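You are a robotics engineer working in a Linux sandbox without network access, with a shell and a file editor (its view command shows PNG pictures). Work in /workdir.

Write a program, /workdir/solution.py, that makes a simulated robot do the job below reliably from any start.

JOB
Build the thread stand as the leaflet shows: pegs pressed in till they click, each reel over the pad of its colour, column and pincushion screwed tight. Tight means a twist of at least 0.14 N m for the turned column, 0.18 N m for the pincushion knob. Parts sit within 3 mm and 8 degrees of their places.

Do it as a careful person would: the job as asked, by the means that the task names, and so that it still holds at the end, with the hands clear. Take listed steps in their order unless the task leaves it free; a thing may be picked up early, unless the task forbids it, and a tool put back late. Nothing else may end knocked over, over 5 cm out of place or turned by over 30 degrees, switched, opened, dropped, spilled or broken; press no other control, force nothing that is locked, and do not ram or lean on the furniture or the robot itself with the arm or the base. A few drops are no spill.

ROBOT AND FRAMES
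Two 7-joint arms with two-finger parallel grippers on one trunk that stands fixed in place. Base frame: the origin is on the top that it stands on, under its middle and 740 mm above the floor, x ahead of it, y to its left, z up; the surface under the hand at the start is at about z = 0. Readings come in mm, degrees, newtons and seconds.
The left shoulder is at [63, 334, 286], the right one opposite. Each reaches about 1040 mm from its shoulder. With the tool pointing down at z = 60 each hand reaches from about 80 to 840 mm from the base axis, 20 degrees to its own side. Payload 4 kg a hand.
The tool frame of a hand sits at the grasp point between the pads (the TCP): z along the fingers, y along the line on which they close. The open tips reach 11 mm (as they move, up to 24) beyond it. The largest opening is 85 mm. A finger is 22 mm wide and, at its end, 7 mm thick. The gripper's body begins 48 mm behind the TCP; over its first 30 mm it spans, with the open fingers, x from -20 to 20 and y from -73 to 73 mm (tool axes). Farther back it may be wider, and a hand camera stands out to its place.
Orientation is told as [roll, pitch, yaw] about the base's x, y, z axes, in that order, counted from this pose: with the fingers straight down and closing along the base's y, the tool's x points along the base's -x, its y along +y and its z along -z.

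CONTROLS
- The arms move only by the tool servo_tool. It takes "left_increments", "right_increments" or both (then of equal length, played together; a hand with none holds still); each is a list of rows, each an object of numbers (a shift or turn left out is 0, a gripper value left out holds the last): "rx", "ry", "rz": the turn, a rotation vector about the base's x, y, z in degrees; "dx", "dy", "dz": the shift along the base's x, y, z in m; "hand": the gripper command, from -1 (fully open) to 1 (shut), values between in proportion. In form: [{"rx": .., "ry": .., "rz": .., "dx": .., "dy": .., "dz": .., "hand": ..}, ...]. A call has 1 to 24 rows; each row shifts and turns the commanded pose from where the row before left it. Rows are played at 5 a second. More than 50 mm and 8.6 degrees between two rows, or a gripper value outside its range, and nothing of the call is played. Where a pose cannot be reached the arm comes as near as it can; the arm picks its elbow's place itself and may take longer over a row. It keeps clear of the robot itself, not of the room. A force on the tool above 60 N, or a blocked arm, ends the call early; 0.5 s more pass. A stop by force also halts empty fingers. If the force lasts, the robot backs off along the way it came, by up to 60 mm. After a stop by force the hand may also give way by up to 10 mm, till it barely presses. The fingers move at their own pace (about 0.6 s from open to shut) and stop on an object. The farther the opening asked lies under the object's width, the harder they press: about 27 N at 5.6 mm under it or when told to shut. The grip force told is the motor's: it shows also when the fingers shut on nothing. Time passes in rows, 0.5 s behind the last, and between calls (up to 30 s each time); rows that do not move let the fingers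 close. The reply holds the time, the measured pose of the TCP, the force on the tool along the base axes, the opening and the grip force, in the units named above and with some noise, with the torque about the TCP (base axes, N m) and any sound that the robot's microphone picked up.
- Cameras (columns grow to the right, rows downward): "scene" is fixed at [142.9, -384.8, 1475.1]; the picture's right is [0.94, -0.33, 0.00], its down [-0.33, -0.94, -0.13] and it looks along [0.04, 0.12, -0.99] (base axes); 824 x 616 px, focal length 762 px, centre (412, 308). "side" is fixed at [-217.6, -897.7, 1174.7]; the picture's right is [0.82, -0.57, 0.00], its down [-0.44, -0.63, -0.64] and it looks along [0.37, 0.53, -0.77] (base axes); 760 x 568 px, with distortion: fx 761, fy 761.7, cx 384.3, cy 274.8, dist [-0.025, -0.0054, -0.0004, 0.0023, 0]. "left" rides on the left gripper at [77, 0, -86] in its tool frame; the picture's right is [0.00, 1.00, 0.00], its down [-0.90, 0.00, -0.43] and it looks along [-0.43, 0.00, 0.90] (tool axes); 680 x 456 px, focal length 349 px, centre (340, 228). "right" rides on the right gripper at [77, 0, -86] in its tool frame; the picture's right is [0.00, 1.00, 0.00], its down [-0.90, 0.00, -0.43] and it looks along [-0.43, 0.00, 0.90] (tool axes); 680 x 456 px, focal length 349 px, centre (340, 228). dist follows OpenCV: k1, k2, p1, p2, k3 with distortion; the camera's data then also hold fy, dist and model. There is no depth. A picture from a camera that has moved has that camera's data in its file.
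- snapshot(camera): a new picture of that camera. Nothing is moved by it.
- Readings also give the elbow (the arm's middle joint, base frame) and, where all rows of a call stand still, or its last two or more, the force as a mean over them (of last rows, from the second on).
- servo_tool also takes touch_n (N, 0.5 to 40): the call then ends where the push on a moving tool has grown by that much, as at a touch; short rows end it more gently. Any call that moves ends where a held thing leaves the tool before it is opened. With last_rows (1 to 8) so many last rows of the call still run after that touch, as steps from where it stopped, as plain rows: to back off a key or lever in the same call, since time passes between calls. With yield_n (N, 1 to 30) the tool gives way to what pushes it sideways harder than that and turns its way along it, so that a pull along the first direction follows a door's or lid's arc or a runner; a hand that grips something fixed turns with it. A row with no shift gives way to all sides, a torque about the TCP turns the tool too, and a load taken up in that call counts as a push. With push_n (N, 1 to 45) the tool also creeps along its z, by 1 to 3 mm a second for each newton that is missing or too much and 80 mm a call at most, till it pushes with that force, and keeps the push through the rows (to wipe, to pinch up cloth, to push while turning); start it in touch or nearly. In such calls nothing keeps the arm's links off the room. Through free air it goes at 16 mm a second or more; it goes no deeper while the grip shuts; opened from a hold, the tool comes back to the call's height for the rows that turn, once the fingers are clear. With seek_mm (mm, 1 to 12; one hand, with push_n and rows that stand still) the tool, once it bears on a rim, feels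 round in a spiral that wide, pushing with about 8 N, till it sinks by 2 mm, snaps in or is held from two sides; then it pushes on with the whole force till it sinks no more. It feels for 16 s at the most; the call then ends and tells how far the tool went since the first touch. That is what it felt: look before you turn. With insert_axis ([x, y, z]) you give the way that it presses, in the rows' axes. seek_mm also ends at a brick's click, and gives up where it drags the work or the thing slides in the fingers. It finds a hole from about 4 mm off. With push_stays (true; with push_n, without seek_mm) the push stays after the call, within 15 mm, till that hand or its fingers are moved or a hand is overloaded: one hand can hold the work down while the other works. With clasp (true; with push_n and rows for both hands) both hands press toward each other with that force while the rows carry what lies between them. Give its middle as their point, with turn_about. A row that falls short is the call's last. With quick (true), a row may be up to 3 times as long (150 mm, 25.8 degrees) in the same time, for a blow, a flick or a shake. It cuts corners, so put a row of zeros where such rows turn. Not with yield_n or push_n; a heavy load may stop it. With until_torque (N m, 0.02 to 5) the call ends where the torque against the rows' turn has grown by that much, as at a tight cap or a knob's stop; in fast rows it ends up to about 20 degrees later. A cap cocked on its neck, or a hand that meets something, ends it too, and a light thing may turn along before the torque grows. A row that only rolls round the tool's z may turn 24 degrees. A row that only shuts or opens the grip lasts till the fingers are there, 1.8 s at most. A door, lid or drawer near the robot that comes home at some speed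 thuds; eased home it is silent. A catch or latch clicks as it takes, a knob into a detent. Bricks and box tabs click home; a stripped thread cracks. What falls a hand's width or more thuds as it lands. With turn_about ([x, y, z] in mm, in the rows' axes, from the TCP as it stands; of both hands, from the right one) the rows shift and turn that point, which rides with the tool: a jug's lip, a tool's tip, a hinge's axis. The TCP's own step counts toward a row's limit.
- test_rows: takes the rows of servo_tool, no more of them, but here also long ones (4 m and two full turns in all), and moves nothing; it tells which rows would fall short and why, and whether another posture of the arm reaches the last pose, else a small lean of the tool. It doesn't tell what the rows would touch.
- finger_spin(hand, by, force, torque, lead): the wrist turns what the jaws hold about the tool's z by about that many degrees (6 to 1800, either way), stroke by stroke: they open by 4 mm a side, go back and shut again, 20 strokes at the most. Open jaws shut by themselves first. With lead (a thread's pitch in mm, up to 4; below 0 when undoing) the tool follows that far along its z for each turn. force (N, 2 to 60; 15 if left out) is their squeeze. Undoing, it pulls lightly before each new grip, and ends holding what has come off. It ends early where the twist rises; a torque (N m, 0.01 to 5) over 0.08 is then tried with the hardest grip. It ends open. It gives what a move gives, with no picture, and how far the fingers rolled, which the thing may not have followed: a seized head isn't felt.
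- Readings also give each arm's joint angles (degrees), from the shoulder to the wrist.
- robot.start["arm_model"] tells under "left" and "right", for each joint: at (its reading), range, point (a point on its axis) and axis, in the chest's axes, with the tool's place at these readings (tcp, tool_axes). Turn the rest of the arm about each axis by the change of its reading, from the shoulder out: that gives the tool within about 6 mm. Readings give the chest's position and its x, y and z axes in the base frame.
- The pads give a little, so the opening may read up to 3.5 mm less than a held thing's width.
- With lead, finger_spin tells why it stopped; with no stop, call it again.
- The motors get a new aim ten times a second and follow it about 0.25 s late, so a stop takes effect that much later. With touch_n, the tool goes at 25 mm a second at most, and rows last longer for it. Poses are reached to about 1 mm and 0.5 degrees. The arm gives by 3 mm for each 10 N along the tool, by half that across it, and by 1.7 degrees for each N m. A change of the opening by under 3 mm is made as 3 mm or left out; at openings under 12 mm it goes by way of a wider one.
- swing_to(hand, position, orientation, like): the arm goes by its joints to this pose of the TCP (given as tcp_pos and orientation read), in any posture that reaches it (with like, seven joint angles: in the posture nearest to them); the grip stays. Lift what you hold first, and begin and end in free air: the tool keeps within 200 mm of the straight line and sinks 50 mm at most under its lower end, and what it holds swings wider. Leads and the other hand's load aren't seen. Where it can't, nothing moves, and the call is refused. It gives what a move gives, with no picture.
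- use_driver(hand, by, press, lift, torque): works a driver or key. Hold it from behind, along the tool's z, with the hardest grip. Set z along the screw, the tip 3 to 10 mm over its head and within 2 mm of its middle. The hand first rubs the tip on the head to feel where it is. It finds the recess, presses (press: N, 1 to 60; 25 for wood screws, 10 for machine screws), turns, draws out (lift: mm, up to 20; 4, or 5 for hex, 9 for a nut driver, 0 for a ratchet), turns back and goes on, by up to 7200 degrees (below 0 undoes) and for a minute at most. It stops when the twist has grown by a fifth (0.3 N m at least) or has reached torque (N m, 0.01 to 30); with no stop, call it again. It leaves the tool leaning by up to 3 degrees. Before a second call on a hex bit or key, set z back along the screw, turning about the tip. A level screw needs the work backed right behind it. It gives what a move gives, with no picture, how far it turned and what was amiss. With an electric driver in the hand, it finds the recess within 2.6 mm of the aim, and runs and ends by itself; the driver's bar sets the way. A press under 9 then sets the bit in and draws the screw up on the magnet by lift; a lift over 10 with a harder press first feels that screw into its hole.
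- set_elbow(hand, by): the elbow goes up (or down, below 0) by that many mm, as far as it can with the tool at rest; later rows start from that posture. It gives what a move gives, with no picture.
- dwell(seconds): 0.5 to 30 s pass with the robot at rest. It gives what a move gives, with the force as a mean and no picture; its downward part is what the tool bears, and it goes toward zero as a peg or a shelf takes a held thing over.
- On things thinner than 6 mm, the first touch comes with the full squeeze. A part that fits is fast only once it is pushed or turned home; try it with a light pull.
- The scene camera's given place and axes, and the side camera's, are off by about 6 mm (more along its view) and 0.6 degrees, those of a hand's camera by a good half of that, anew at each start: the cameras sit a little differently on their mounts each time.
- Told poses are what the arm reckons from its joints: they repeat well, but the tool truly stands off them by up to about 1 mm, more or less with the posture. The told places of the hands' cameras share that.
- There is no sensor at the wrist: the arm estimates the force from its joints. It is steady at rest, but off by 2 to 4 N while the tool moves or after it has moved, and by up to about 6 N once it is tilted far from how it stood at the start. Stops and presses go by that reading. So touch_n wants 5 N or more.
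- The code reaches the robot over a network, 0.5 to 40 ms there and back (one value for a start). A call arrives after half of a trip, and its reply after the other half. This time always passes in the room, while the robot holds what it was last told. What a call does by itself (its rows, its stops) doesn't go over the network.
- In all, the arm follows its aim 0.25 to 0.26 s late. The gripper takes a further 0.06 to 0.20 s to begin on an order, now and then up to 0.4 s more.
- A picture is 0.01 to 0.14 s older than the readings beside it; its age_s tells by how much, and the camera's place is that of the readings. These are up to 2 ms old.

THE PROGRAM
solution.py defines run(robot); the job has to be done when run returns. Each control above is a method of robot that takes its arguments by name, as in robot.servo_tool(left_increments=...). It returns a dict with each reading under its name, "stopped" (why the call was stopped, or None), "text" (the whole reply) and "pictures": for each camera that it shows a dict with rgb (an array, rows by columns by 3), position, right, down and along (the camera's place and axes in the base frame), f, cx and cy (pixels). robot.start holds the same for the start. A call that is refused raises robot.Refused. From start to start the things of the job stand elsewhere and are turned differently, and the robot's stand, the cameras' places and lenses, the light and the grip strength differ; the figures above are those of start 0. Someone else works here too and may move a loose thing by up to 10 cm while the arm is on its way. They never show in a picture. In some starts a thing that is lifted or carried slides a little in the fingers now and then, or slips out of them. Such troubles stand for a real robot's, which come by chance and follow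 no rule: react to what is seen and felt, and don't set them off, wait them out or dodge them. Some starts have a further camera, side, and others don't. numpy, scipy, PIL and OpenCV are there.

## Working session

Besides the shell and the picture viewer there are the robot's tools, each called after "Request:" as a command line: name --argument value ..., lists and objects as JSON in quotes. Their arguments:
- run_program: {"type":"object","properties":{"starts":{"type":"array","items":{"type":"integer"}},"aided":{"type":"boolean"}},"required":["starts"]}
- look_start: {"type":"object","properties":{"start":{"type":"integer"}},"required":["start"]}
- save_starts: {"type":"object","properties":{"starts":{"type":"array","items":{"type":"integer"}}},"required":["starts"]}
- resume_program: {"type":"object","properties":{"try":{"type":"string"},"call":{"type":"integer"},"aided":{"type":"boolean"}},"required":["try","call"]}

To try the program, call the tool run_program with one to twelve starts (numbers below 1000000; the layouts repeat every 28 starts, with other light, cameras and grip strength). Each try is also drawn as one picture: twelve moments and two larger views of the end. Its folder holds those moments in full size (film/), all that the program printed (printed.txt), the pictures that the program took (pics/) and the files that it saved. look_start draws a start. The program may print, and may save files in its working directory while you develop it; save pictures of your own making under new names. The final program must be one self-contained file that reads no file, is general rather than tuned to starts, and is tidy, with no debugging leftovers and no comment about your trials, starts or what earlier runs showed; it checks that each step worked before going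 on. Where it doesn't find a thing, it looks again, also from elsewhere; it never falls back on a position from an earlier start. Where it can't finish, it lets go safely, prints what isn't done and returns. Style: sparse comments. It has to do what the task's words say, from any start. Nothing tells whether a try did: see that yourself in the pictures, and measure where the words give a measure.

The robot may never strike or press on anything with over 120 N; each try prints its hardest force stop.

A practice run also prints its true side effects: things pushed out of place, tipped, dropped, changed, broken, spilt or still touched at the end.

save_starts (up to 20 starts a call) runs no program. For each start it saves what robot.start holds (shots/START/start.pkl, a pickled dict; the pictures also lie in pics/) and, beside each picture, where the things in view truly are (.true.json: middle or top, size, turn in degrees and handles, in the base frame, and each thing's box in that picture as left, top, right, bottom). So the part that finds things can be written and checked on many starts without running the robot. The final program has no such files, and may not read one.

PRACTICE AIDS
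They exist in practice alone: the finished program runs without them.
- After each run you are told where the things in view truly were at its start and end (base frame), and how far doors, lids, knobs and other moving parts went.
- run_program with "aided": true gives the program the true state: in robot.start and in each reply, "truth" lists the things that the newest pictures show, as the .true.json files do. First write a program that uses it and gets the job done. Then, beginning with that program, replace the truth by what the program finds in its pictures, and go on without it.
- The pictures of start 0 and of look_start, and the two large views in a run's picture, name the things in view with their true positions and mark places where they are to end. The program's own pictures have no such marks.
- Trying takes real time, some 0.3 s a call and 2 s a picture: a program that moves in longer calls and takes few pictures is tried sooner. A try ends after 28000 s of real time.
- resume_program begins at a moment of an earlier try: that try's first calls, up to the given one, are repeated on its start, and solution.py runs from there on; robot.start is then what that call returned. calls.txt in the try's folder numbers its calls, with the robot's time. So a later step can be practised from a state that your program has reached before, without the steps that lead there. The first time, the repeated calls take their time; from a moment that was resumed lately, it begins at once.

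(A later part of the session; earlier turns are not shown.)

Request:
run_program --starts '[412,413,414,415,416,417,418,419]'

```text
start 412: the program ran to its end; ended at 793 s after 364 calls; force stops 0; side effects: none; picture: runs/044_start412/film.png
truly, at the start (base frame, mm): thread stand foot middle [350.0, -159.0, 18.0], turned -170.0 degrees; red cotton reel middle [329.0, 170.0, 31.0], turned 8.0 degrees; yellow cotton reel middle [272.0, 195.0, 31.0], turned -69.0 degrees; green cotton reel middle [410.0, 9.0, 31.0], turned -105.0 degrees; blue cotton reel middle [118.0, -8.0, 23.0], turned 44.0 degrees; white cotton reel middle [157.0, 113.0, 23.0], turned 22.0 degrees; pin dish middle [322.0, -559.0, 16.0], turned -119.0 degrees; wooden peg middle [225.0, -330.0, 42.0], turned -90.0 degrees; wooden peg middle [225.0, -380.0, 42.0], turned -90.0 degrees; wooden peg middle [225.0, -430.0, 42.0], turned -90.0 degrees; wooden peg middle [225.0, -480.0, 42.0], turned -90.0 degrees; wooden peg middle [225.0, -530.0, 42.0], turned -90.0 degrees; turned column middle [300.0, -330.0, 63.0], turned -90.0 degrees; pincushion knob middle [410.0, -306.0, 33.0], turned -153.0 degrees; thread stand board middle [330.0, -430.0, 12.0], turned -90.0 degrees; thread stand leaflet middle [594.0, -272.0, 133.0], turned -90.0 degrees
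truly, at the end (base frame, mm): thread stand foot middle [350.0, -159.0, 18.0], turned -170.0 degrees; red cotton reel middle [340.0, -105.0, 56.0], turned 4.0 degrees; yellow cotton reel middle [296.0, -151.0, 56.0], turned -26.0 degrees; green cotton reel middle [325.0, -209.0, 56.0], turned -102.0 degrees; blue cotton reel middle [389.0, -198.0, 56.0], turned 83.0 degrees; white cotton reel middle [398.0, -134.0, 56.0], turned -27.0 degrees; pin dish middle [350.0, -158.0, 115.0], turned -63.0 degrees; wooden peg middle [340.0, -105.0, 56.0], turned -104.0 degrees; wooden peg middle [295.0, -151.0, 56.0], turned -73.0 degrees; wooden peg middle [325.0, -208.0, 56.0], turned -56.0 degrees; wooden peg middle [389.0, -197.0, 56.0], turned -30.0 degrees; turned column middle [350.0, -159.0, 77.0], turned -67.0 degrees; pincushion knob middle [350.0, -159.0, 148.0], turned -138.0 degrees; thread stand board middle [330.0, -428.0, 12.0], turned -90.0 degrees; reel board middle [330.0, 100.0, 9.0], turned -90.0 degrees
The thread stand is built.

start 413: the program ran to its end; ended at 850 s after 376 calls; force stops 0; side effects: none; picture: runs/044_start413/film.png
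truly, at the start (base frame, mm): thread stand foot middle [321.0, -186.0, 18.0], turned -85.0 degrees; red cotton reel middle [393.0, -12.0, 31.0], turned 111.0 degrees; yellow cotton reel middle [142.0, 180.0, 23.0], turned 114.0 degrees; green cotton reel middle [365.0, 277.0, 15.0], turned 179.0 degrees; blue cotton reel middle [163.0, 24.0, 23.0], turned -103.0 degrees; white cotton reel middle [153.0, 121.0, 15.0], turned 89.0 degrees; pin dish middle [308.0, -570.0, 15.0], turned 83.0 degrees; wooden peg middle [225.0, -330.0, 42.0], turned -90.0 degrees; wooden peg middle [225.0, -380.0, 42.0], turned -90.0 degrees; wooden peg middle [225.0, -430.0, 42.0], turned -90.0 degrees; wooden peg middle [225.0, -480.0, 42.0], turned -90.0 degrees; wooden peg middle [225.0, -530.0, 42.0], turned -90.0 degrees; turned column middle [300.0, -330.0, 63.0], turned -90.0 degrees; pincushion knob middle [365.0, -456.0, 33.0], turned -161.0 degrees; thread stand leaflet middle [600.0, -110.0, 133.0], turned -91.0 degrees; thread stand board middle [330.0, -430.0, 12.0], turned -90.0 degrees
truly, at the end (base frame, mm): thread stand foot middle [321.0, -186.0, 18.0], turned -85.0 degrees; red cotton reel middle [266.0, -191.0, 56.0], turned 91.0 degrees; yellow cotton reel middle [309.0, -240.0, 56.0], turned 69.0 degrees; green cotton reel middle [369.0, -214.0, 56.0], turned 150.0 degrees; blue cotton reel middle [362.0, -150.0, 56.0], turned -136.0 degrees; white cotton reel middle [299.0, -136.0, 56.0], turned -45.0 degrees; pin dish middle [321.0, -186.0, 115.0], turned 146.0 degrees; wooden peg middle [266.0, -191.0, 56.0], turned -116.0 degrees; wooden peg middle [309.0, -240.0, 56.0], turned -78.0 degrees; wooden peg middle [368.0, -214.0, 56.0], turned -63.0 degrees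; wooden peg middle [362.0, -150.0, 56.0], turned -13.0 degrees; wooden peg middle [299.0, -136.0, 56.0], turned -31.0 degrees; turned column middle [321.0, -186.0, 77.0], turned -69.0 degrees; pincushion knob middle [321.0, -186.0, 148.0], turned -94.0 degrees; thread stand board middle [330.0, -430.0, 12.0], turned -90.0 degrees; reel board middle [330.0, 100.0, 9.0], turned -90.0 degrees
The thread stand is built.

start 414: the program ran to its end; ended at 817 s after 369 calls; force stops 0; side effects: none; picture: runs/044_start414/film.png
truly, at the start (base frame, mm): thread stand foot middle [290.0, -161.0, 18.0], turned 156.0 degrees; red cotton reel middle [378.0, 143.0, 31.0], turned 58.0 degrees; yellow cotton reel middle [149.0, 110.0, 23.0], turned 70.0 degrees; green cotton reel middle [293.0, 193.0, 31.0], turned -97.0 degrees; blue cotton reel middle [169.0, 34.0, 15.0], turned 87.0 degrees; white cotton reel middle [201.0, 176.0, 31.0], turned 25.0 degrees; pin dish middle [299.0, -585.0, 14.0], turned 84.0 degrees; wooden peg middle [225.0, -330.0, 42.0], turned -90.0 degrees; wooden peg middle [225.0, -380.0, 42.0], turned -90.0 degrees; wooden peg middle [225.0, -430.0, 42.0], turned -90.0 degrees; wooden peg middle [225.0, -480.0, 42.0], turned -90.0 degrees; wooden peg middle [225.0, -530.0, 42.0], turned -90.0 degrees; turned column middle [300.0, -330.0, 63.0], turned -90.0 degrees; pincushion knob middle [397.0, -383.0, 33.0], turned 65.0 degrees; thread stand leaflet middle [604.0, -82.0, 133.0], turned -96.0 degrees; reel board middle [330.0, 100.0, 9.0], turned -90.0 degrees
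truly, at the end (base frame, mm): thread stand foot middle [290.0, -161.0, 18.0], turned 156.0 degrees; red cotton reel middle [313.0, -111.0, 56.0], turned 54.0 degrees; yellow cotton reel middle [249.0, -125.0, 56.0], turned 43.0 degrees; blue cotton reel middle [301.0, -215.0, 56.0], turned -150.0 degrees; white cotton reel middle [344.0, -168.0, 56.0], turned -22.0 degrees; pin dish middle [289.0, -162.0, 115.0], turned 158.0 degrees; wooden peg middle [312.0, -111.0, 56.0], turned -91.0 degrees; wooden peg middle [249.0, -125.0, 56.0], turned -90.0 degrees; wooden peg middle [242.0, -189.0, 56.0], turned -34.0 degrees; wooden peg middle [301.0, -215.0, 56.0], turned -20.0 degrees; wooden peg middle [344.0, -167.0, 56.0], turned -29.0 degrees; turned column middle [290.0, -161.0, 77.0], turned -64.0 degrees; pincushion knob middle [290.0, -161.0, 148.0], turned 104.0 degrees; thread stand board middle [330.0, -429.0, 12.0], turned -90.0 degrees; reel board middle [330.0, 100.0, 9.0], turned -90.0 degrees
The thread stand is built.

start 415: the program ran to its end; ended at 788 s after 377 calls; force stops 0; side effects: none; picture: runs/044_start415/film.png
truly, at the start (base frame, mm): thread stand foot middle [226.0, 189.0, 18.0], turned -94.0 degrees; red cotton reel middle [298.0, 389.0, 31.0], turned -77.0 degrees; yellow cotton reel middle [159.0, 529.0, 31.0], turned -145.0 degrees; green cotton reel middle [290.0, 559.0, 31.0], turned 66.0 degrees; blue cotton reel middle [107.0, 431.0, 23.0], turned -69.0 degrees; white cotton reel middle [193.0, 475.0, 31.0], turned 13.0 degrees; pin dish middle [264.0, -238.0, 13.0], turned -39.0 degrees; wooden peg middle [175.0, 20.0, 42.0], turned -90.0 degrees; wooden peg middle [175.0, -30.0, 42.0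], turned -90.0 degrees; wooden peg middle [175.0, -80.0, 42.0], turned -90.0 degrees; wooden peg middle [175.0, -130.0, 42.0], turned -90.0 degrees; wooden peg middle [175.0, -180.0, 42.0], turned -90.0 degrees; turned column middle [250.0, 20.0, 63.0], turned -90.0 degrees; pincushion knob middle [281.0, -111.0, 33.0], turned 107.0 degrees; thread stand leaflet middle [547.0, 99.0, 133.0], turned -91.0 degrees; thread stand board middle [280.0, -80.0, 12.0], turned -90.0 degrees
truly, at the end (base frame, mm): thread stand foot middle [226.0, 189.0, 18.0], turned -94.0 degrees; red cotton reel middle [172.0, 193.0, 56.0], turned -83.0 degrees; yellow cotton reel middle [205.0, 138.0, 56.0], turned 113.0 degrees; green cotton reel middle [269.0, 154.0, 56.0], turned 3.0 degrees; blue cotton reel middle [272.0, 218.0, 56.0], turned -115.0 degrees; white cotton reel middle [213.0, 243.0, 56.0], turned -34.0 degrees; pin dish middle [226.0, 190.0, 115.0], turned 1.0 degrees; wooden peg middle [171.0, 193.0, 56.0], turned -57.0 degrees; wooden peg middle [205.0, 138.0, 56.0], turned -91.0 degrees; wooden peg middle [268.0, 154.0, 56.0], turned -79.0 degrees; wooden peg middle [273.0, 218.0, 56.0], turned -86.0 degrees; wooden peg middle [213.0, 243.0, 56.0], turned -133.0 degrees; turned column middle [226.0, 189.0, 77.0], turned -75.0 degrees; pincushion knob middle [226.0, 189.0, 148.0], turned 139.0 degrees; reel board middle [280.0, 450.0, 9.0], turned -90.0 degrees; thread stand board middle [280.0, -81.0, 12.0], turned -90.0 degrees
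The thread stand is built.

start 416: the program ran to its end; ended at 803 s after 367 calls; force stops 0; side effects: none; picture: runs/044_start416/film.png
truly, at the start (base frame, mm): thread stand foot middle [236.0, 235.0, 18.0], turned 109.0 degrees; red cotton reel middle [255.0, 594.0, 31.0], turned 88.0 degrees; yellow cotton reel middle [114.0, 506.0, 31.0], turned -71.0 degrees; green cotton reel middle [191.0, 514.0, 31.0], turned 131.0 degrees; blue cotton reel middle [28.0, 440.0, 23.0], turned 83.0 degrees; white cotton reel middle [50.0, 599.0, 23.0], turned 96.0 degrees; pin dish middle [215.0, -108.0, 16.0], turned -90.0 degrees; wooden peg middle [125.0, 70.0, 42.0], turned -90.0 degrees; wooden peg middle [125.0, 20.0, 42.0], turned -90.0 degrees; wooden peg middle [125.0, -30.0, 42.0], turned -90.0 degrees; wooden peg middle [125.0, -80.0, 42.0], turned -90.0 degrees; wooden peg middle [125.0, -130.0, 42.0], turned -90.0 degrees; turned column middle [200.0, 70.0, 63.0], turned -90.0 degrees; pincushion knob middle [308.0, -121.0, 33.0], turned 76.0 degrees; thread stand leaflet middle [478.0, 319.0, 133.0], turned -88.0 degrees; thread stand board middle [230.0, -30.0, 12.0], turned -90.0 degrees
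truly, at the end (base frame, mm): thread stand foot middle [236.0, 236.0, 18.0], turned 109.0 degrees; red cotton reel middle [288.0, 253.0, 56.0], turned 38.0 degrees; yellow cotton reel middle [235.0, 291.0, 56.0], turned -136.0 degrees; green cotton reel middle [184.0, 252.0, 56.0], turned 44.0 degrees; blue cotton reel middle [205.0, 191.0, 56.0], turned 5.0 degrees; white cotton reel middle [269.0, 192.0, 56.0], turned -13.0 degrees; pin dish middle [237.0, 236.0, 115.0], turned -79.0 degrees; wooden peg middle [288.0, 253.0, 56.0], turned -74.0 degrees; wooden peg middle [236.0, 291.0, 56.0], turned -45.0 degrees; wooden peg middle [184.0, 252.0, 56.0], turned -17.0 degrees; wooden peg middle [204.0, 191.0, 56.0], turned -107.0 degrees; wooden peg middle [269.0, 191.0, 56.0], turned -76.0 degrees; turned column middle [236.0, 236.0, 77.0], turned -87.0 degrees; pincushion knob middle [236.0, 236.0, 148.0], turned 108.0 degrees; reel board middle [225.0, 516.0, 9.0], turned -91.0 degrees; thread stand leaflet middle [478.0, 319.0, 133.0], turned -88.0 degrees
The thread stand is built.

start 417: the program ran to its end; ended at 802 s after 351 calls; force stops 0; side effects: none; picture: runs/044_start417/film.png
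truly, at the start (base frame, mm): thread stand foot middle [291.0, -71.0, 18.0], turned -71.0 degrees; red cotton reel middle [387.0, 289.0, 31.0], turned -46.0 degrees; yellow cotton reel middle [156.0, 322.0, 23.0], turned 29.0 degrees; green cotton reel middle [397.0, 141.0, 31.0], turned -79.0 degrees; blue cotton reel middle [147.0, 121.0, 23.0], turned -95.0 degrees; white cotton reel middle [212.0, 243.0, 31.0], turned 69.0 degrees; pin dish middle [321.0, -453.0, 16.0], turned 71.0 degrees; wooden peg middle [225.0, -230.0, 42.0], turned -90.0 degrees; wooden peg middle [225.0, -280.0, 42.0], turned -90.0 degrees; wooden peg middle [225.0, -330.0, 42.0], turned -90.0 degrees; wooden peg middle [225.0, -380.0, 42.0], turned -90.0 degrees; wooden peg middle [225.0, -430.0, 42.0], turned -90.0 degrees; turned column middle [300.0, -230.0, 63.0], turned -90.0 degrees; pincushion knob middle [409.0, -219.0, 33.0], turned 117.0 degrees; thread stand leaflet middle [587.0, -61.0, 133.0], turned -87.0 degrees; reel board middle [330.0, 200.0, 9.0], turned -90.0 degrees
truly, at the end (base frame, mm): thread stand foot middle [291.0, -71.0, 18.0], turned -71.0 degrees; red cotton reel middle [239.0, -89.0, 56.0], turned -15.0 degrees; yellow cotton reel middle [292.0, -126.0, 56.0], turned 41.0 degrees; green cotton reel middle [344.0, -86.0, 56.0], turned -73.0 degrees; blue cotton reel middle [322.0, -26.0, 56.0], turned -106.0 degrees; white cotton reel middle [257.0, -28.0, 56.0], turned 63.0 degrees; pin dish middle [291.0, -71.0, 115.0], turned 132.0 degrees; wooden peg middle [239.0, -89.0, 56.0], turned -72.0 degrees; wooden peg middle [292.0, -126.0, 56.0], turned -80.0 degrees; wooden peg middle [343.0, -87.0, 56.0], turned -74.0 degrees; wooden peg middle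 [322.0, -26.0, 56.0], turned -24.0 degrees; wooden peg middle [257.0, -27.0, 56.0], turned -35.0 degrees; turned column middle [291.0, -71.0, 77.0], turned -80.0 degrees; pincushion knob middle [291.0, -71.0, 148.0], turned 142.0 degrees; thread stand board middle [329.0, -329.0, 12.0], turned -90.0 degrees; reel board middle [330.0, 200.0, 9.0], turned -90.0 degrees
The thread stand is built.

start 418: the program ran to its end; ended at 768 s after 333 calls; force stops 0; side effects: none; picture: runs/044_start418/film.png
truly, at the start (base frame, mm): thread stand foot middle [309.0, -152.0, 18.0], turned -84.0 degrees; red cotton reel middle [351.0, 145.0, 31.0], turned -179.0 degrees; yellow cotton reel middle [167.0, 115.0, 23.0], turned -117.0 degrees; green cotton reel middle [398.0, -4.0, 31.0], turned 173.0 degrees; blue cotton reel middle [132.0, -10.0, 23.0], turned 169.0 degrees; white cotton reel middle [203.0, 198.0, 31.0], turned -165.0 degrees; pin dish middle [315.0, -508.0, 16.0], turned -90.0 degrees; wooden peg middle [225.0, -330.0, 42.0], turned -90.0 degrees; wooden peg middle [225.0, -380.0, 42.0], turned -90.0 degrees; wooden peg middle [225.0, -430.0, 42.0], turned -90.0 degrees; wooden peg middle [225.0, -480.0, 42.0], turned -90.0 degrees; wooden peg middle [225.0, -530.0, 42.0], turned -90.0 degrees; turned column middle [300.0, -330.0, 63.0], turned -90.0 degrees; pincushion knob middle [329.0, -398.0, 33.0], turned -5.0 degrees; thread stand leaflet middle [589.0, -68.0, 133.0], turned -88.0 degrees; thread stand board middle [330.0, -430.0, 12.0], turned -90.0 degrees
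truly, at the end (base frame, mm): thread stand foot middle [309.0, -152.0, 18.0], turned -85.0 degrees; red cotton reel middle [255.0, -157.0, 56.0], turned -153.0 degrees; yellow cotton reel middle [297.0, -206.0, 56.0], turned 165.0 degrees; green cotton reel middle [357.0, -180.0, 56.0], turned 66.0 degrees; blue cotton reel middle [350.0, -116.0, 56.0], turned -151.0 degrees; white cotton reel middle [288.0, -102.0, 56.0], turned 171.0 degrees; pin dish middle [310.0, -152.0, 115.0], turned -55.0 degrees; wooden peg middle [255.0, -157.0, 56.0], turned -105.0 degrees; wooden peg middle [297.0, -206.0, 56.0], turned -71.0 degrees; wooden peg middle [357.0, -180.0, 56.0], turned -49.0 degrees; wooden peg middle [351.0, -115.0, 56.0], turned -11.0 degrees; wooden peg middle [288.0, -101.0, 56.0], turned -34.0 degrees; turned column middle [309.0, -152.0, 77.0], turned -70.0 degrees; pincushion knob middle [309.0, -152.0, 148.0], turned 45.0 degrees; thread stand board middle [330.0, -429.0, 12.0], turned -90.0 degrees; reel board middle [330.0, 100.0, 9.0], turned -90.0 degrees
The thread stand is built.

start 419: the program ran to its end; ended at 885 s after 418 calls; force stops 0; side effects: none; picture: runs/044_start419/film.png
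truly, at the start (base frame, mm): thread stand foot middle [303.0, -74.0, 18.0], turned -96.0 degrees; red cotton reel middle [300.0, 215.0, 31.0], turned -33.0 degrees; yellow cotton reel middle [181.0, 311.0, 27.0], turned 67.0 degrees; green cotton reel middle [289.0, 369.0, 15.0], turned 174.0 degrees; blue cotton reel middle [124.0, 159.0, 23.0], turned -123.0 degrees; white cotton reel middle [235.0, 200.0, 31.0], turned -90.0 degrees; pin dish middle [310.0, -397.0, 16.0], turned 134.0 degrees; wooden peg middle [225.0, -230.0, 42.0], turned -90.0 degrees; wooden peg middle [225.0, -280.0, 42.0], turned -90.0 degrees; wooden peg middle [225.0, -330.0, 42.0], turned -90.0 degrees; wooden peg middle [225.0, -380.0, 42.0], turned -90.0 degrees; wooden peg middle [225.0, -430.0, 42.0], turned -90.0 degrees; turned column middle [300.0, -230.0, 63.0], turned -90.0 degrees; pincushion knob middle [403.0, -277.0, 33.0], turned -170.0 degrees; thread stand leaflet middle [600.0, -107.0, 133.0], turned -89.0 degrees; reel board middle [330.0, 200.0, 9.0], turned -90.0 degrees
truly, at the end (base frame, mm): thread stand foot middle [303.0, -74.0, 18.0], turned -96.0 degrees; red cotton reel middle [249.0, -67.0, 56.0], turned -27.0 degrees; yellow cotton reel middle [281.0, -124.0, 56.0], turned 81.0 degrees; green cotton reel middle [344.0, -111.0, 56.0], turned -120.0 degrees; blue cotton reel middle [352.0, -47.0, 56.0], turned -163.0 degrees; white cotton reel middle [292.0, -20.0, 56.0], turned -132.0 degrees; pin dish middle [304.0, -74.0, 115.0], turned 178.0 degrees; wooden peg middle [249.0, -67.0, 56.0], turned -100.0 degrees; wooden peg middle [281.0, -124.0, 56.0], turned -77.0 degrees; wooden peg middle [344.0, -111.0, 56.0], turned -85.0 degrees; wooden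 peg middle [351.0, -46.0, 56.0], turned -30.0 degrees; wooden peg middle [292.0, -20.0, 56.0], turned -18.0 degrees; turned column middle [303.0, -74.0, 77.0], turned -87.0 degrees; pincushion knob middle [303.0, -74.0, 148.0], turned -138.0 degrees; thread stand board middle [331.0, -329.0, 12.0], turned -90.0 degrees; reel board middle [330.0, 200.0, 9.0], turned -90.0 degrees
The thread stand is built.
```

```bash
cd /workdir; ls runs/044_start412/pics | grep -v json | tail -14; ls runs/044_start414/pics | grep -v json | tail -14
```

```text
299_right.png
308_right.png
317_right.png
321_right.png
331_right.png
343_right.png
354_right.png
358_right.png
365_right.png
371_right.png
376_right.png
385_right.png
395_right.png
406_right.png
312_right.png
316_right.png
323_right.png
331_right.png
334_right.png
344_right.png
356_right.png
367_right.png
371_right.png
378_right.png
387_right.png
391_right.png
399_right.png
413_right.png
```

Request:
run_program --starts '[420,421,422,423,424,425,426,427]'

```text
start 420: the program ran to its end; ended at 877 s after 412 calls; force stops 0; side effects: none; picture: runs/045_start420/film.png
truly, at the start (base frame, mm): thread stand foot middle [358.0, -145.0, 18.0], turned 97.0 degrees; red cotton reel middle [381.0, 148.0, 31.0], turned 84.0 degrees; yellow cotton reel middle [152.0, 214.0, 23.0], turned -110.0 degrees; green cotton reel middle [324.0, 262.0, 23.0], turned -54.0 degrees; blue cotton reel middle [222.0, 33.0, 31.0], turned 61.0 degrees; white cotton reel middle [159.0, 126.0, 23.0], turned 177.0 degrees; pin dish middle [324.0, -586.0, 14.0], turned -34.0 degrees; wooden peg middle [225.0, -330.0, 42.0], turned -90.0 degrees; wooden peg middle [225.0, -380.0, 42.0], turned -90.0 degrees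; wooden peg middle [225.0, -430.0, 42.0], turned -90.0 degrees; wooden peg middle [225.0, -480.0, 42.0], turned -90.0 degrees; wooden peg middle [225.0, -530.0, 42.0], turned -90.0 degrees; turned column middle [300.0, -330.0, 63.0], turned -90.0 degrees; pincushion knob middle [380.0, -346.0, 33.0], turned -164.0 degrees; thread stand leaflet middle [612.0, -169.0, 133.0], turned -88.0 degrees; thread stand board middle [330.0, -430.0, 12.0], turned -90.0 degrees
truly, at the end (base frame, mm): thread stand foot middle [358.0, -145.0, 18.0], turned 97.0 degrees; red cotton reel middle [413.0, -139.0, 56.0], turned 107.0 degrees; yellow cotton reel middle [369.0, -91.0, 56.0], turned -172.0 degrees; green cotton reel middle [311.0, -119.0, 56.0], turned -114.0 degrees; blue cotton reel middle [318.0, -183.0, 56.0], turned 55.0 degrees; white cotton reel middle [381.0, -196.0, 56.0], turned 125.0 degrees; pin dish middle [359.0, -146.0, 115.0], turned 42.0 degrees; wooden peg middle [413.0, -139.0, 56.0], turned -96.0 degrees; wooden peg middle [369.0, -91.0, 56.0], turned -72.0 degrees; wooden peg middle [310.0, -119.0, 56.0], turned -38.0 degrees; wooden peg middle [318.0, -183.0, 56.0], turned -12.0 degrees; wooden peg middle [381.0, -195.0, 56.0], turned -26.0 degrees; turned column middle [358.0, -145.0, 77.0], turned -80.0 degrees; pincushion knob middle [358.0, -145.0, 148.0], turned -127.0 degrees; thread stand board middle [330.0, -429.0, 12.0], turned -90.0 degrees; reel board middle [330.0, 100.0, 9.0], turned -90.0 degrees
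Setback: the fingers did not get hold of the red reel.
The thread stand is built.

start 421: the program ran to its end; ended at 904 s after 424 calls; force stops 0; side effects: none; picture: runs/045_start421/film.png
truly, at the start (base frame, mm): thread stand foot middle [267.0, 188.0, 18.0], turned -87.0 degrees; red cotton reel middle [247.0, 605.0, 26.0], turned -105.0 degrees; yellow cotton reel middle [215.0, 517.0, 31.0], turned 149.0 degrees; green cotton reel middle [252.0, 350.0, 31.0], turned 165.0 degrees; blue cotton reel middle [170.0, 404.0, 31.0], turned -25.0 degrees; white cotton reel middle [110.0, 531.0, 23.0], turned 175.0 degrees; pin dish middle [271.0, -220.0, 15.0], turned -142.0 degrees; wooden peg middle [175.0, 20.0, 42.0], turned -90.0 degrees; wooden peg middle [175.0, -30.0, 42.0], turned -90.0 degrees; wooden peg middle [175.0, -80.0, 42.0], turned -90.0 degrees; wooden peg middle [175.0, -130.0, 42.0], turned -90.0 degrees; wooden peg middle [175.0, -180.0, 42.0], turned -90.0 degrees; turned column middle [250.0, 20.0, 63.0], turned -90.0 degrees; pincushion knob middle [358.0, -35.0, 33.0], turned 42.0 degrees; thread stand leaflet middle [565.0, 157.0, 133.0], turned -90.0 degrees; reel board middle [280.0, 450.0, 9.0], turned -90.0 degrees
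truly, at the end (base frame, mm): thread stand foot middle [267.0, 189.0, 18.0], turned -88.0 degrees; red cotton reel middle [213.0, 187.0, 56.0], turned 149.0 degrees; yellow cotton reel middle [252.0, 136.0, 56.0], turned 69.0 degrees; green cotton reel middle [313.0, 158.0, 56.0], turned 158.0 degrees; blue cotton reel middle [311.0, 223.0, 56.0], turned -128.0 degrees; white cotton reel middle [249.0, 241.0, 56.0], turned 122.0 degrees; pin dish middle [268.0, 190.0, 115.0], turned -96.0 degrees; wooden peg middle [252.0, 136.0, 56.0], turned -19.0 degrees; wooden peg middle [313.0, 158.0, 56.0], turned -115.0 degrees; wooden peg middle [310.0, 223.0, 56.0], turned -91.0 degrees; wooden peg middle [248.0, 241.0, 56.0], turned -87.0 degrees; wooden peg middle [212.0, 187.0, 56.0], turned -64.0 degrees; turned column middle [267.0, 189.0, 77.0], turned -67.0 degrees; pincushion knob middle [267.0, 189.0, 148.0], turned 78.0 degrees; reel board middle [280.0, 450.0, 9.0], turned -90.0 degrees; thread stand board middle [280.0, -80.0, 12.0], turned -90.0 degrees
Setback: the right arm stopped in row 7 (right hand): the held thing left the tool.
Setback: the right arm fell short.
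The thread stand is built.

start 422: the program ran to its end; ended at 830 s after 373 calls; force stops 0; side effects: none; picture: runs/045_start422/film.png
truly, at the start (base frame, mm): thread stand foot middle [292.0, -70.0, 18.0], turned 73.0 degrees; red cotton reel middle [359.0, 211.0, 31.0], turned -113.0 degrees; yellow cotton reel middle [160.0, 235.0, 23.0], turned 95.0 degrees; green cotton reel middle [377.0, 280.0, 31.0], turned 133.0 degrees; blue cotton reel middle [157.0, 174.0, 15.0], turned 78.0 degrees; white cotton reel middle [164.0, 298.0, 15.0], turned -95.0 degrees; pin dish middle [302.0, -451.0, 16.0], turned -89.0 degrees; wooden peg middle [225.0, -230.0, 42.0], turned -90.0 degrees; wooden peg middle [225.0, -280.0, 42.0], turned -90.0 degrees; wooden peg middle [225.0, -330.0, 42.0], turned -90.0 degrees; wooden peg middle [225.0, -380.0, 42.0], turned -90.0 degrees; wooden peg middle [225.0, -430.0, 42.0], turned -90.0 degrees; turned column middle [300.0, -230.0, 63.0], turned -90.0 degrees; pincushion knob middle [391.0, -220.0, 33.0], turned -128.0 degrees; thread stand leaflet middle [603.0, -21.0, 133.0], turned -84.0 degrees; thread stand board middle [330.0, -330.0, 12.0], turned -90.0 degrees
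truly, at the end (base frame, mm): thread stand foot middle [292.0, -70.0, 18.0], turned 73.0 degrees; red cotton reel middle [344.0, -86.0, 56.0], turned -107.0 degrees; yellow cotton reel middle [324.0, -25.0, 56.0], turned 105.0 degrees; green cotton reel middle [259.0, -26.0, 56.0], turned 135.0 degrees; blue cotton reel middle [240.0, -88.0, 56.0], turned 135.0 degrees; white cotton reel middle [292.0, -124.0, 56.0], turned 44.0 degrees; pin dish middle [292.0, -69.0, 115.0], turned -26.0 degrees; wooden peg middle [344.0, -86.0, 56.0], turned -102.0 degrees; wooden peg middle [324.0, -25.0, 56.0], turned -81.0 degrees; wooden peg middle [259.0, -25.0, 56.0], turned -76.0 degrees; wooden peg middle [240.0, -87.0, 56.0], turned -40.0 degrees; wooden peg middle [292.0, -125.0, 56.0], turned -25.0 degrees; turned column middle [292.0, -70.0, 77.0], turned -84.0 degrees; pincushion knob middle [292.0, -70.0, 148.0], turned -106.0 degrees; thread stand board middle [330.0, -330.0, 12.0], turned -90.0 degrees; reel board middle [330.0, 200.0, 9.0], turned -90.0 degrees
The thread stand is built.

start 423: the program ran to its end; ended at 1511 s after 957 calls; force stops 0; side effects: none; picture: runs/045_start423/film.png
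truly, at the start (base frame, mm): thread stand foot middle [299.0, 135.0, 18.0], turned -65.0 degrees; red cotton reel middle [292.0, 510.0, 31.0], turned 12.0 degrees; yellow cotton reel middle [156.0, 530.0, 23.0], turned -125.0 degrees; green cotton reel middle [296.0, 276.0, 31.0], turned -26.0 degrees; blue cotton reel middle [162.0, 356.0, 16.0], turned 95.0 degrees; white cotton reel middle [147.0, 441.0, 23.0], turned 33.0 degrees; pin dish middle [319.0, -264.0, 16.0], turned 177.0 degrees; wooden peg middle [225.0, -30.0, 42.0], turned -90.0 degrees; wooden peg middle [225.0, -80.0, 42.0], turned -90.0 degrees; wooden peg middle [225.0, -130.0, 42.0], turned -90.0 degrees; wooden peg middle [225.0, -180.0, 42.0], turned -90.0 degrees; wooden peg middle [225.0, -230.0, 42.0], turned -90.0 degrees; turned column middle [300.0, -30.0, 63.0], turned -90.0 degrees; pincushion knob middle [344.0, -98.0, 33.0], turned -113.0 degrees; thread stand leaflet middle [589.0, 220.0, 133.0], turned -93.0 degrees; reel board middle [330.0, 400.0, 9.0], turned -90.0 degrees
truly, at the end (base frame, mm): thread stand foot middle [299.0, 135.0, 18.0], turned -65.0 degrees; red cotton reel middle [249.0, 111.0, 56.0], turned -41.0 degrees; yellow cotton reel middle [307.0, 80.0, 56.0], turned 135.0 degrees; green cotton reel middle [353.0, 124.0, 56.0], turned -21.0 degrees; blue cotton reel middle [326.0, 183.0, 56.0], turned 150.0 degrees; white cotton reel middle [261.0, 175.0, 56.0], turned 5.0 degrees; pin dish middle [320.0, -264.0, 16.0], turned 177.0 degrees; wooden peg middle [250.0, 111.0, 56.0], turned -60.0 degrees; wooden peg middle [306.0, 80.0, 56.0], turned -93.0 degrees; wooden peg middle [353.0, 124.0, 56.0], turned -79.0 degrees; wooden peg middle [326.0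, 183.0, 56.0], turned -48.0 degrees; wooden peg middle [262.0, 175.0, 56.0], turned -71.0 degrees; turned column middle [267.0, 137.0, 37.0], turned -114.0 degrees; pincushion knob middle [344.0, -98.0, 33.0], turned -113.0 degrees; reel board middle [330.0, 400.0, 9.0], turned -90.0 degrees; thread stand board middle [330.0, -130.0, 12.0], turned -90.0 degrees
Setback: the blue reel is not where it was.
Setback: the column is not in its place.
Setback: the column is not to be seen.
Setback: the column is not to be seen.
Setback: the column is not to be seen.
Setback: the column is not to be seen.
Setback: the column is not to be seen.
Setback: the column is not to be seen.
Setback: the column is not to be seen.
Setback: the column is not to be seen.
Setback: the column is not to be seen.
Setback: the column is not to be seen.
Giving up: the column could not be fitted.
Not done: column, dish, knob.

start 424: the program ran to its end; ended at 817 s after 371 calls; force stops 0; side effects: none; picture: runs/045_start424/film.png
truly, at the start (base frame, mm): thread stand foot middle [220.0, -20.0, 18.0], turned -80.0 degrees; red cotton reel middle [277.0, 312.0, 31.0], turned 158.0 degrees; yellow cotton reel middle [161.0, 318.0, 31.0], turned -161.0 degrees; green cotton reel middle [336.0, 183.0, 31.0], turned -154.0 degrees; blue cotton reel middle [66.0, 160.0, 23.0], turned 40.0 degrees; white cotton reel middle [225.0, 369.0, 31.0], turned 37.0 degrees; pin dish middle [265.0, -439.0, 13.0], turned 142.0 degrees; wooden peg middle [175.0, -180.0, 42.0], turned -90.0 degrees; wooden peg middle [175.0, -230.0, 42.0], turned -90.0 degrees; wooden peg middle [175.0, -280.0, 42.0], turned -90.0 degrees; wooden peg middle [175.0, -330.0, 42.0], turned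 -90.0 degrees; wooden peg middle [175.0, -380.0, 42.0], turned -90.0 degrees; turned column middle [250.0, -180.0, 63.0], turned -90.0 degrees; pincushion knob middle [313.0, -280.0, 33.0], turned 94.0 degrees; thread stand leaflet middle [531.0, 81.0, 133.0], turned -89.0 degrees; thread stand board middle [280.0, -280.0, 12.0], turned -90.0 degrees
truly, at the end (base frame, mm): thread stand foot middle [220.0, -20.0, 18.0], turned -80.0 degrees; red cotton reel middle [166.0, -30.0, 56.0], turned 107.0 degrees; yellow cotton reel middle [213.0, -74.0, 56.0], turned -150.0 degrees; green cotton reel middle [270.0, -44.0, 56.0], turned -165.0 degrees; blue cotton reel middle [258.0, 20.0, 56.0], turned 27.0 degrees; white cotton reel middle [194.0, 29.0, 56.0], turned 29.0 degrees; pin dish middle [221.0, -20.0, 115.0], turned -144.0 degrees; wooden peg middle [166.0, -30.0, 56.0], turned -96.0 degrees; wooden peg middle [213.0, -74.0, 56.0], turned -93.0 degrees; wooden peg middle [270.0, -44.0, 56.0], turned -169.0 degrees; wooden peg middle [258.0, 20.0, 56.0], turned -154.0 degrees; wooden peg middle [194.0, 29.0, 56.0], turned 162.0 degrees; turned column middle [220.0, -20.0, 77.0], turned -89.0 degrees; pincushion knob middle [220.0, -20.0, 148.0], turned 104.0 degrees; thread stand board middle [280.0, -279.0, 12.0], turned -90.0 degrees; reel board middle [280.0, 250.0, 9.0], turned -90.0 degrees
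The thread stand is built.

start 425: the program ran to its end; ended at 840 s after 396 calls; force stops 0; side effects: none; picture: runs/045_start425/film.png
truly, at the start (base frame, mm): thread stand foot middle [339.0, -171.0, 18.0], turned -163.0 degrees; red cotton reel middle [302.0, 199.0, 31.0], turned -96.0 degrees; yellow cotton reel middle [201.0, 218.0, 31.0], turned 123.0 degrees; green cotton reel middle [381.0, -2.0, 31.0], turned 180.0 degrees; blue cotton reel middle [146.0, 23.0, 23.0], turned -19.0 degrees; white cotton reel middle [157.0, 107.0, 15.0], turned 102.0 degrees; pin dish middle [319.0, -536.0, 16.0], turned -178.0 degrees; wooden peg middle [225.0, -330.0, 42.0], turned -90.0 degrees; wooden peg middle [225.0, -380.0, 42.0], turned -90.0 degrees; wooden peg middle [225.0, -430.0, 42.0], turned -90.0 degrees; wooden peg middle [225.0, -480.0, 42.0], turned -90.0 degrees; wooden peg middle [225.0, -530.0, 42.0], turned -90.0 degrees; turned column middle [300.0, -330.0, 63.0], turned -90.0 degrees; pincushion knob middle [394.0, -352.0, 33.0], turned 75.0 degrees; thread stand leaflet middle [596.0, -88.0, 133.0], turned -96.0 degrees; thread stand board middle [330.0, -430.0, 12.0], turned -90.0 degrees
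truly, at the end (base frame, mm): thread stand foot middle [339.0, -172.0, 18.0], turned -163.0 degrees; red cotton reel middle [323.0, -119.0, 56.0], turned -115.0 degrees; yellow cotton reel middle [284.0, -171.0, 56.0], turned 47.0 degrees; green cotton reel middle [321.0, -224.0, 56.0], turned 134.0 degrees; blue cotton reel middle [384.0, -205.0, 56.0], turned -12.0 degrees; white cotton reel middle [384.0, -140.0, 56.0], turned -101.0 degrees; pin dish middle [339.0, -172.0, 115.0], turned -127.0 degrees; wooden peg middle [323.0, -119.0, 56.0], turned -106.0 degrees; wooden peg middle [284.0, -171.0, 56.0], turned -73.0 degrees; wooden peg middle [322.0, -224.0, 56.0], turned -61.0 degrees; wooden peg middle [383.0, -205.0, 56.0], turned -21.0 degrees; wooden peg middle [384.0, -140.0, 56.0], turned -21.0 degrees; turned column middle [339.0, -172.0, 77.0], turned -62.0 degrees; pincushion knob middle [339.0, -172.0, 148.0], turned 115.0 degrees; thread stand board middle [331.0, -428.0, 12.0], turned -90.0 degrees; reel board middle [330.0, 100.0, 9.0], turned -90.0 degrees
Setback: the red reel is not where it was.
The thread stand is built.

start 426: the program ran to its end; ended at 888 s after 401 calls; force stops 0; side effects: none; picture: runs/045_start426/film.png
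truly, at the start (base frame, mm): thread stand foot middle [282.0, -112.0, 18.0], turned 113.0 degrees; red cotton reel middle [327.0, 174.0, 31.0], turned 12.0 degrees; yellow cotton reel middle [176.0, 276.0, 31.0], turned 14.0 degrees; green cotton reel middle [236.0, 327.0, 15.0], turned -178.0 degrees; blue cotton reel middle [74.0, 85.0, 23.0], turned 47.0 degrees; white cotton reel middle [179.0, 192.0, 31.0], turned -81.0 degrees; pin dish middle [265.0, -458.0, 16.0], turned -90.0 degrees; wooden peg middle [175.0, -280.0, 42.0], turned -90.0 degrees; wooden peg middle [175.0, -330.0, 42.0], turned -90.0 degrees; wooden peg middle [175.0, -380.0, 42.0], turned -90.0 degrees; wooden peg middle [175.0, -430.0, 42.0], turned -90.0 degrees; wooden peg middle [175.0, -480.0, 42.0], turned -90.0 degrees; turned column middle [250.0, -280.0, 63.0], turned -90.0 degrees; pincushion knob middle [336.0, -319.0, 33.0], turned 147.0 degrees; thread stand leaflet middle [539.0, -82.0, 133.0], turned -91.0 degrees; thread stand board middle [280.0, -380.0, 12.0], turned -90.0 degrees
truly, at the end (base frame, mm): thread stand foot middle [280.0, -112.0, 18.0], turned 112.0 degrees; red cotton reel middle [332.0, -91.0, 56.0], turned -19.0 degrees; yellow cotton reel middle [276.0, -57.0, 56.0], turned 29.0 degrees; green cotton reel middle [227.0, -100.0, 56.0], turned -120.0 degrees; blue cotton reel middle [252.0, -159.0, 56.0], turned -24.0 degrees; white cotton reel middle [315.0, -154.0, 56.0], turned -125.0 degrees; pin dish middle [281.0, -112.0, 115.0], turned -31.0 degrees; wooden peg middle [331.0, -92.0, 56.0], turned -88.0 degrees; wooden peg middle [276.0, -58.0, 56.0], turned -140.0 degrees; wooden peg middle [227.0, -99.0, 56.0], turned 164.0 degrees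; wooden peg middle [251.0, -159.0, 56.0], turned -78.0 degrees; wooden peg middle [316.0, -154.0, 56.0], turned -4.0 degrees; turned column middle [280.0, -112.0, 77.0], turned -78.0 degrees; pincushion knob middle [280.0, -112.0, 148.0], turned -153.0 degrees; thread stand board middle [280.0, -378.0, 12.0], turned -90.0 degrees; reel board middle [280.0, 150.0, 9.0], turned -90.0 degrees
The thread stand is built.

start 427: the program ran to its end; ended at 868 s after 392 calls; force stops 0; side effects: none; picture: runs/045_start427/film.png
truly, at the start (base frame, mm): thread stand foot middle [275.0, -112.0, 18.0], turned 134.0 degrees; red cotton reel middle [343.0, 169.0, 31.0], turned -71.0 degrees; yellow cotton reel middle [98.0, 139.0, 23.0], turned -43.0 degrees; green cotton reel middle [237.0, 217.0, 31.0], turned 41.0 degrees; blue cotton reel middle [114.0, 30.0, 23.0], turned 114.0 degrees; white cotton reel middle [199.0, 320.0, 15.0], turned 4.0 degrees; pin dish middle [265.0, -458.0, 16.0], turned -90.0 degrees; wooden peg middle [175.0, -280.0, 42.0], turned -90.0 degrees; wooden peg middle [175.0, -330.0, 42.0], turned -90.0 degrees; wooden peg middle [175.0, -380.0, 42.0], turned -90.0 degrees; wooden peg middle [175.0, -430.0, 42.0], turned -90.0 degrees; wooden peg middle [175.0, -480.0, 42.0], turned -90.0 degrees; turned column middle [250.0, -280.0, 63.0], turned -90.0 degrees; pincushion knob middle [340.0, -312.0, 33.0], turned 49.0 degrees; thread stand leaflet middle [557.0, -145.0, 133.0], turned -88.0 degrees; thread stand board middle [280.0, -380.0, 12.0], turned -90.0 degrees
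truly, at the end (base frame, mm): thread stand foot middle [273.0, -112.0, 18.0], turned 133.0 degrees; red cotton reel middle [313.0, -75.0, 56.0], turned -87.0 degrees; yellow cotton reel middle [250.0, -63.0, 56.0], turned -75.0 degrees; green cotton reel middle [219.0, -119.0, 56.0], turned 41.0 degrees; blue cotton reel middle [263.0, -166.0, 56.0], turned 111.0 degrees; white cotton reel middle [321.0, -139.0, 56.0], turned -106.0 degrees; pin dish middle [274.0, -113.0, 115.0], turned -29.0 degrees; wooden peg middle [314.0, -75.0, 56.0], turned -156.0 degrees; wooden peg middle [250.0, -62.0, 56.0], turned -143.0 degrees; wooden peg middle [219.0, -119.0, 56.0], turned 167.0 degrees; wooden peg middle [263.0, -166.0, 56.0], turned -14.0 degrees; wooden peg middle [321.0, -139.0, 56.0], turned -21.0 degrees; turned column middle [273.0, -112.0, 77.0], turned -75.0 degrees; pincushion knob middle [273.0, -112.0, 148.0], turned 99.0 degrees; thread stand board middle [280.0, -380.0, 12.0], turned -90.0 degrees; reel board middle [280.0, 150.0, 9.0], turned -90.0 degrees
Setback: the green reel is not where it was.
The thread stand is built.
```

```bash
cd /workdir; head -3 runs/045_start423/calls.txt | cut -c1-250; grep -n "finger_spin" runs/045_start423/calls.txt | cut -c1-250; ls runs/045_start423/pics | grep -v json | tr '\n' ' '
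```

```text
1 1.2 s servo_tool
2 2.1 s servo_tool
3 11.4 s swing_to
366:366 554.4 s finger_spin
000_left.png 000_right.png 000_scene.png 000_side.png 010_left.png 014_left.png 017_left.png 020_left.png 022_right.png 026_right.png 028_right.png 030_right.png 033_left.png 036_left.png 041_left.png 045_left.png 051_left.png 058_right.png 061_right.png 066_right.png 071_right.png 083_right.png 095_right.png 1005_left.png 1009_left.png 1013_left.png 110_right.png 118_right.png 131_right.png 140_right.png 148_right.png 171_left.png 181_left.png 195_left.png 206_left.png 217_left.png 225_left.png 235_left.png 238_left.png 248_left.png 258_left.png 263_right.png 271_right.png 281_right.png 286_left.png 299_left.png 309_left.png 315_left.png 318_left.png 321_left.png 323_left.png 325_right.png 328_right.png 330_right.png 332_right.png 334_left.png 337_left.png 342_left.png 349_left.png 355_left.png 359_left.png 366_left.png 372_left.png 376_left.png 386_left.png 390_left.png 401_left.png 409_left.png 415_left.png 417_left.png 420_left.png 422_left.png 424_right.png 427_right.png 429_right.png 431_right.png 433_left.png 436_left.png 441_right.png 444_right.png 448_right.png 456_left.png 460_left.png 465_left.png 469_left.png 471_left.png 473_left.png 476_left.png 478_right.png 480_right.png 482_right.png 484_right.png 486_left.png 488_left.png 491_left.png 493_left.png 495_right.png 497_right.png 502_right.png 505_right.png 509_right.png 517_left.png 521_left.png 525_left.png 529_left.png 532_left.png 534_left.png 536_left.png 538_right.png 541_right.png 543_right.png 545_right.png 547_left.png 549_left.png 552_left.png 554_left.png 556_right.png 558_right.png 563_right.png 566_right.png 570_right.png 577_left.png 581_left.png 585_left.png 590_left.png 592_left.png 594_left.png 597_left.png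 599_right.png 602_right.png 604_right.png 606_right.png 608_left.png 610_left.png 612_left.png 614_left.png 616_right.png 618_right.png 624_right.png 627_right.png 631_right.png 639_left.png 643_left.png 647_left.png 652_left.png 654_left.png 656_left.png 659_left.png 661_right.png 663_right.png 665_right.png 667_right.png 669_left.png 671_left.png 673_left.png 675_left.png 677_right.png 679_right.png 684_right.png 688_right.png 692_right.png 699_left.png 703_left.png 707_left.png 711_left.png 713_left.png 715_left.png 717_left.png 719_right.png 723_right.png 725_right.png 727_right.png 730_left.png 732_left.png 734_left.png 736_left.png 738_right.png 740_right.png 745_right.png 748_right.png 755_right.png 763_left.png 767_left.png 771_left.png 775_left.png 777_left.png 779_left.png 782_left.png 784_right.png 786_right.png 788_right.png 790_right.png 792_left.png 794_left.png 796_left.png 798_left.png 800_right.png 803_right.png 808_right.png 811_right.png 815_right.png 822_left.png 826_left.png 830_left.png 835_left.png 837_left.png 839_left.png 842_left.png 844_right.png 847_right.png 849_right.png 851_right.png 853_left.png 855_left.png 858_left.png 860_left.png 862_right.png 864_right.png 868_right.png 871_right.png 877_right.png 885_left.png 889_left.png 893_left.png 897_left.png 899_left.png 901_left.png 903_left.png 905_right.png 907_right.png 909_right.png 911_right.png 914_left.png 916_left.png 918_left.png 920_left.png 922_right.png 924_right.png 930_right.png 933_right.png 937_right.png 944_left.png 947_left.png 952_left.png 956_left.png 958_left.png 960_left.png 963_left.png 965_right.png 968_right.png 972_right.png 974_right.png 976_left.png 978_left.png 980_left.png 982_left.png 984_right.png 986_right.png 991_right.png 994_right.png 998_right.png 
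```

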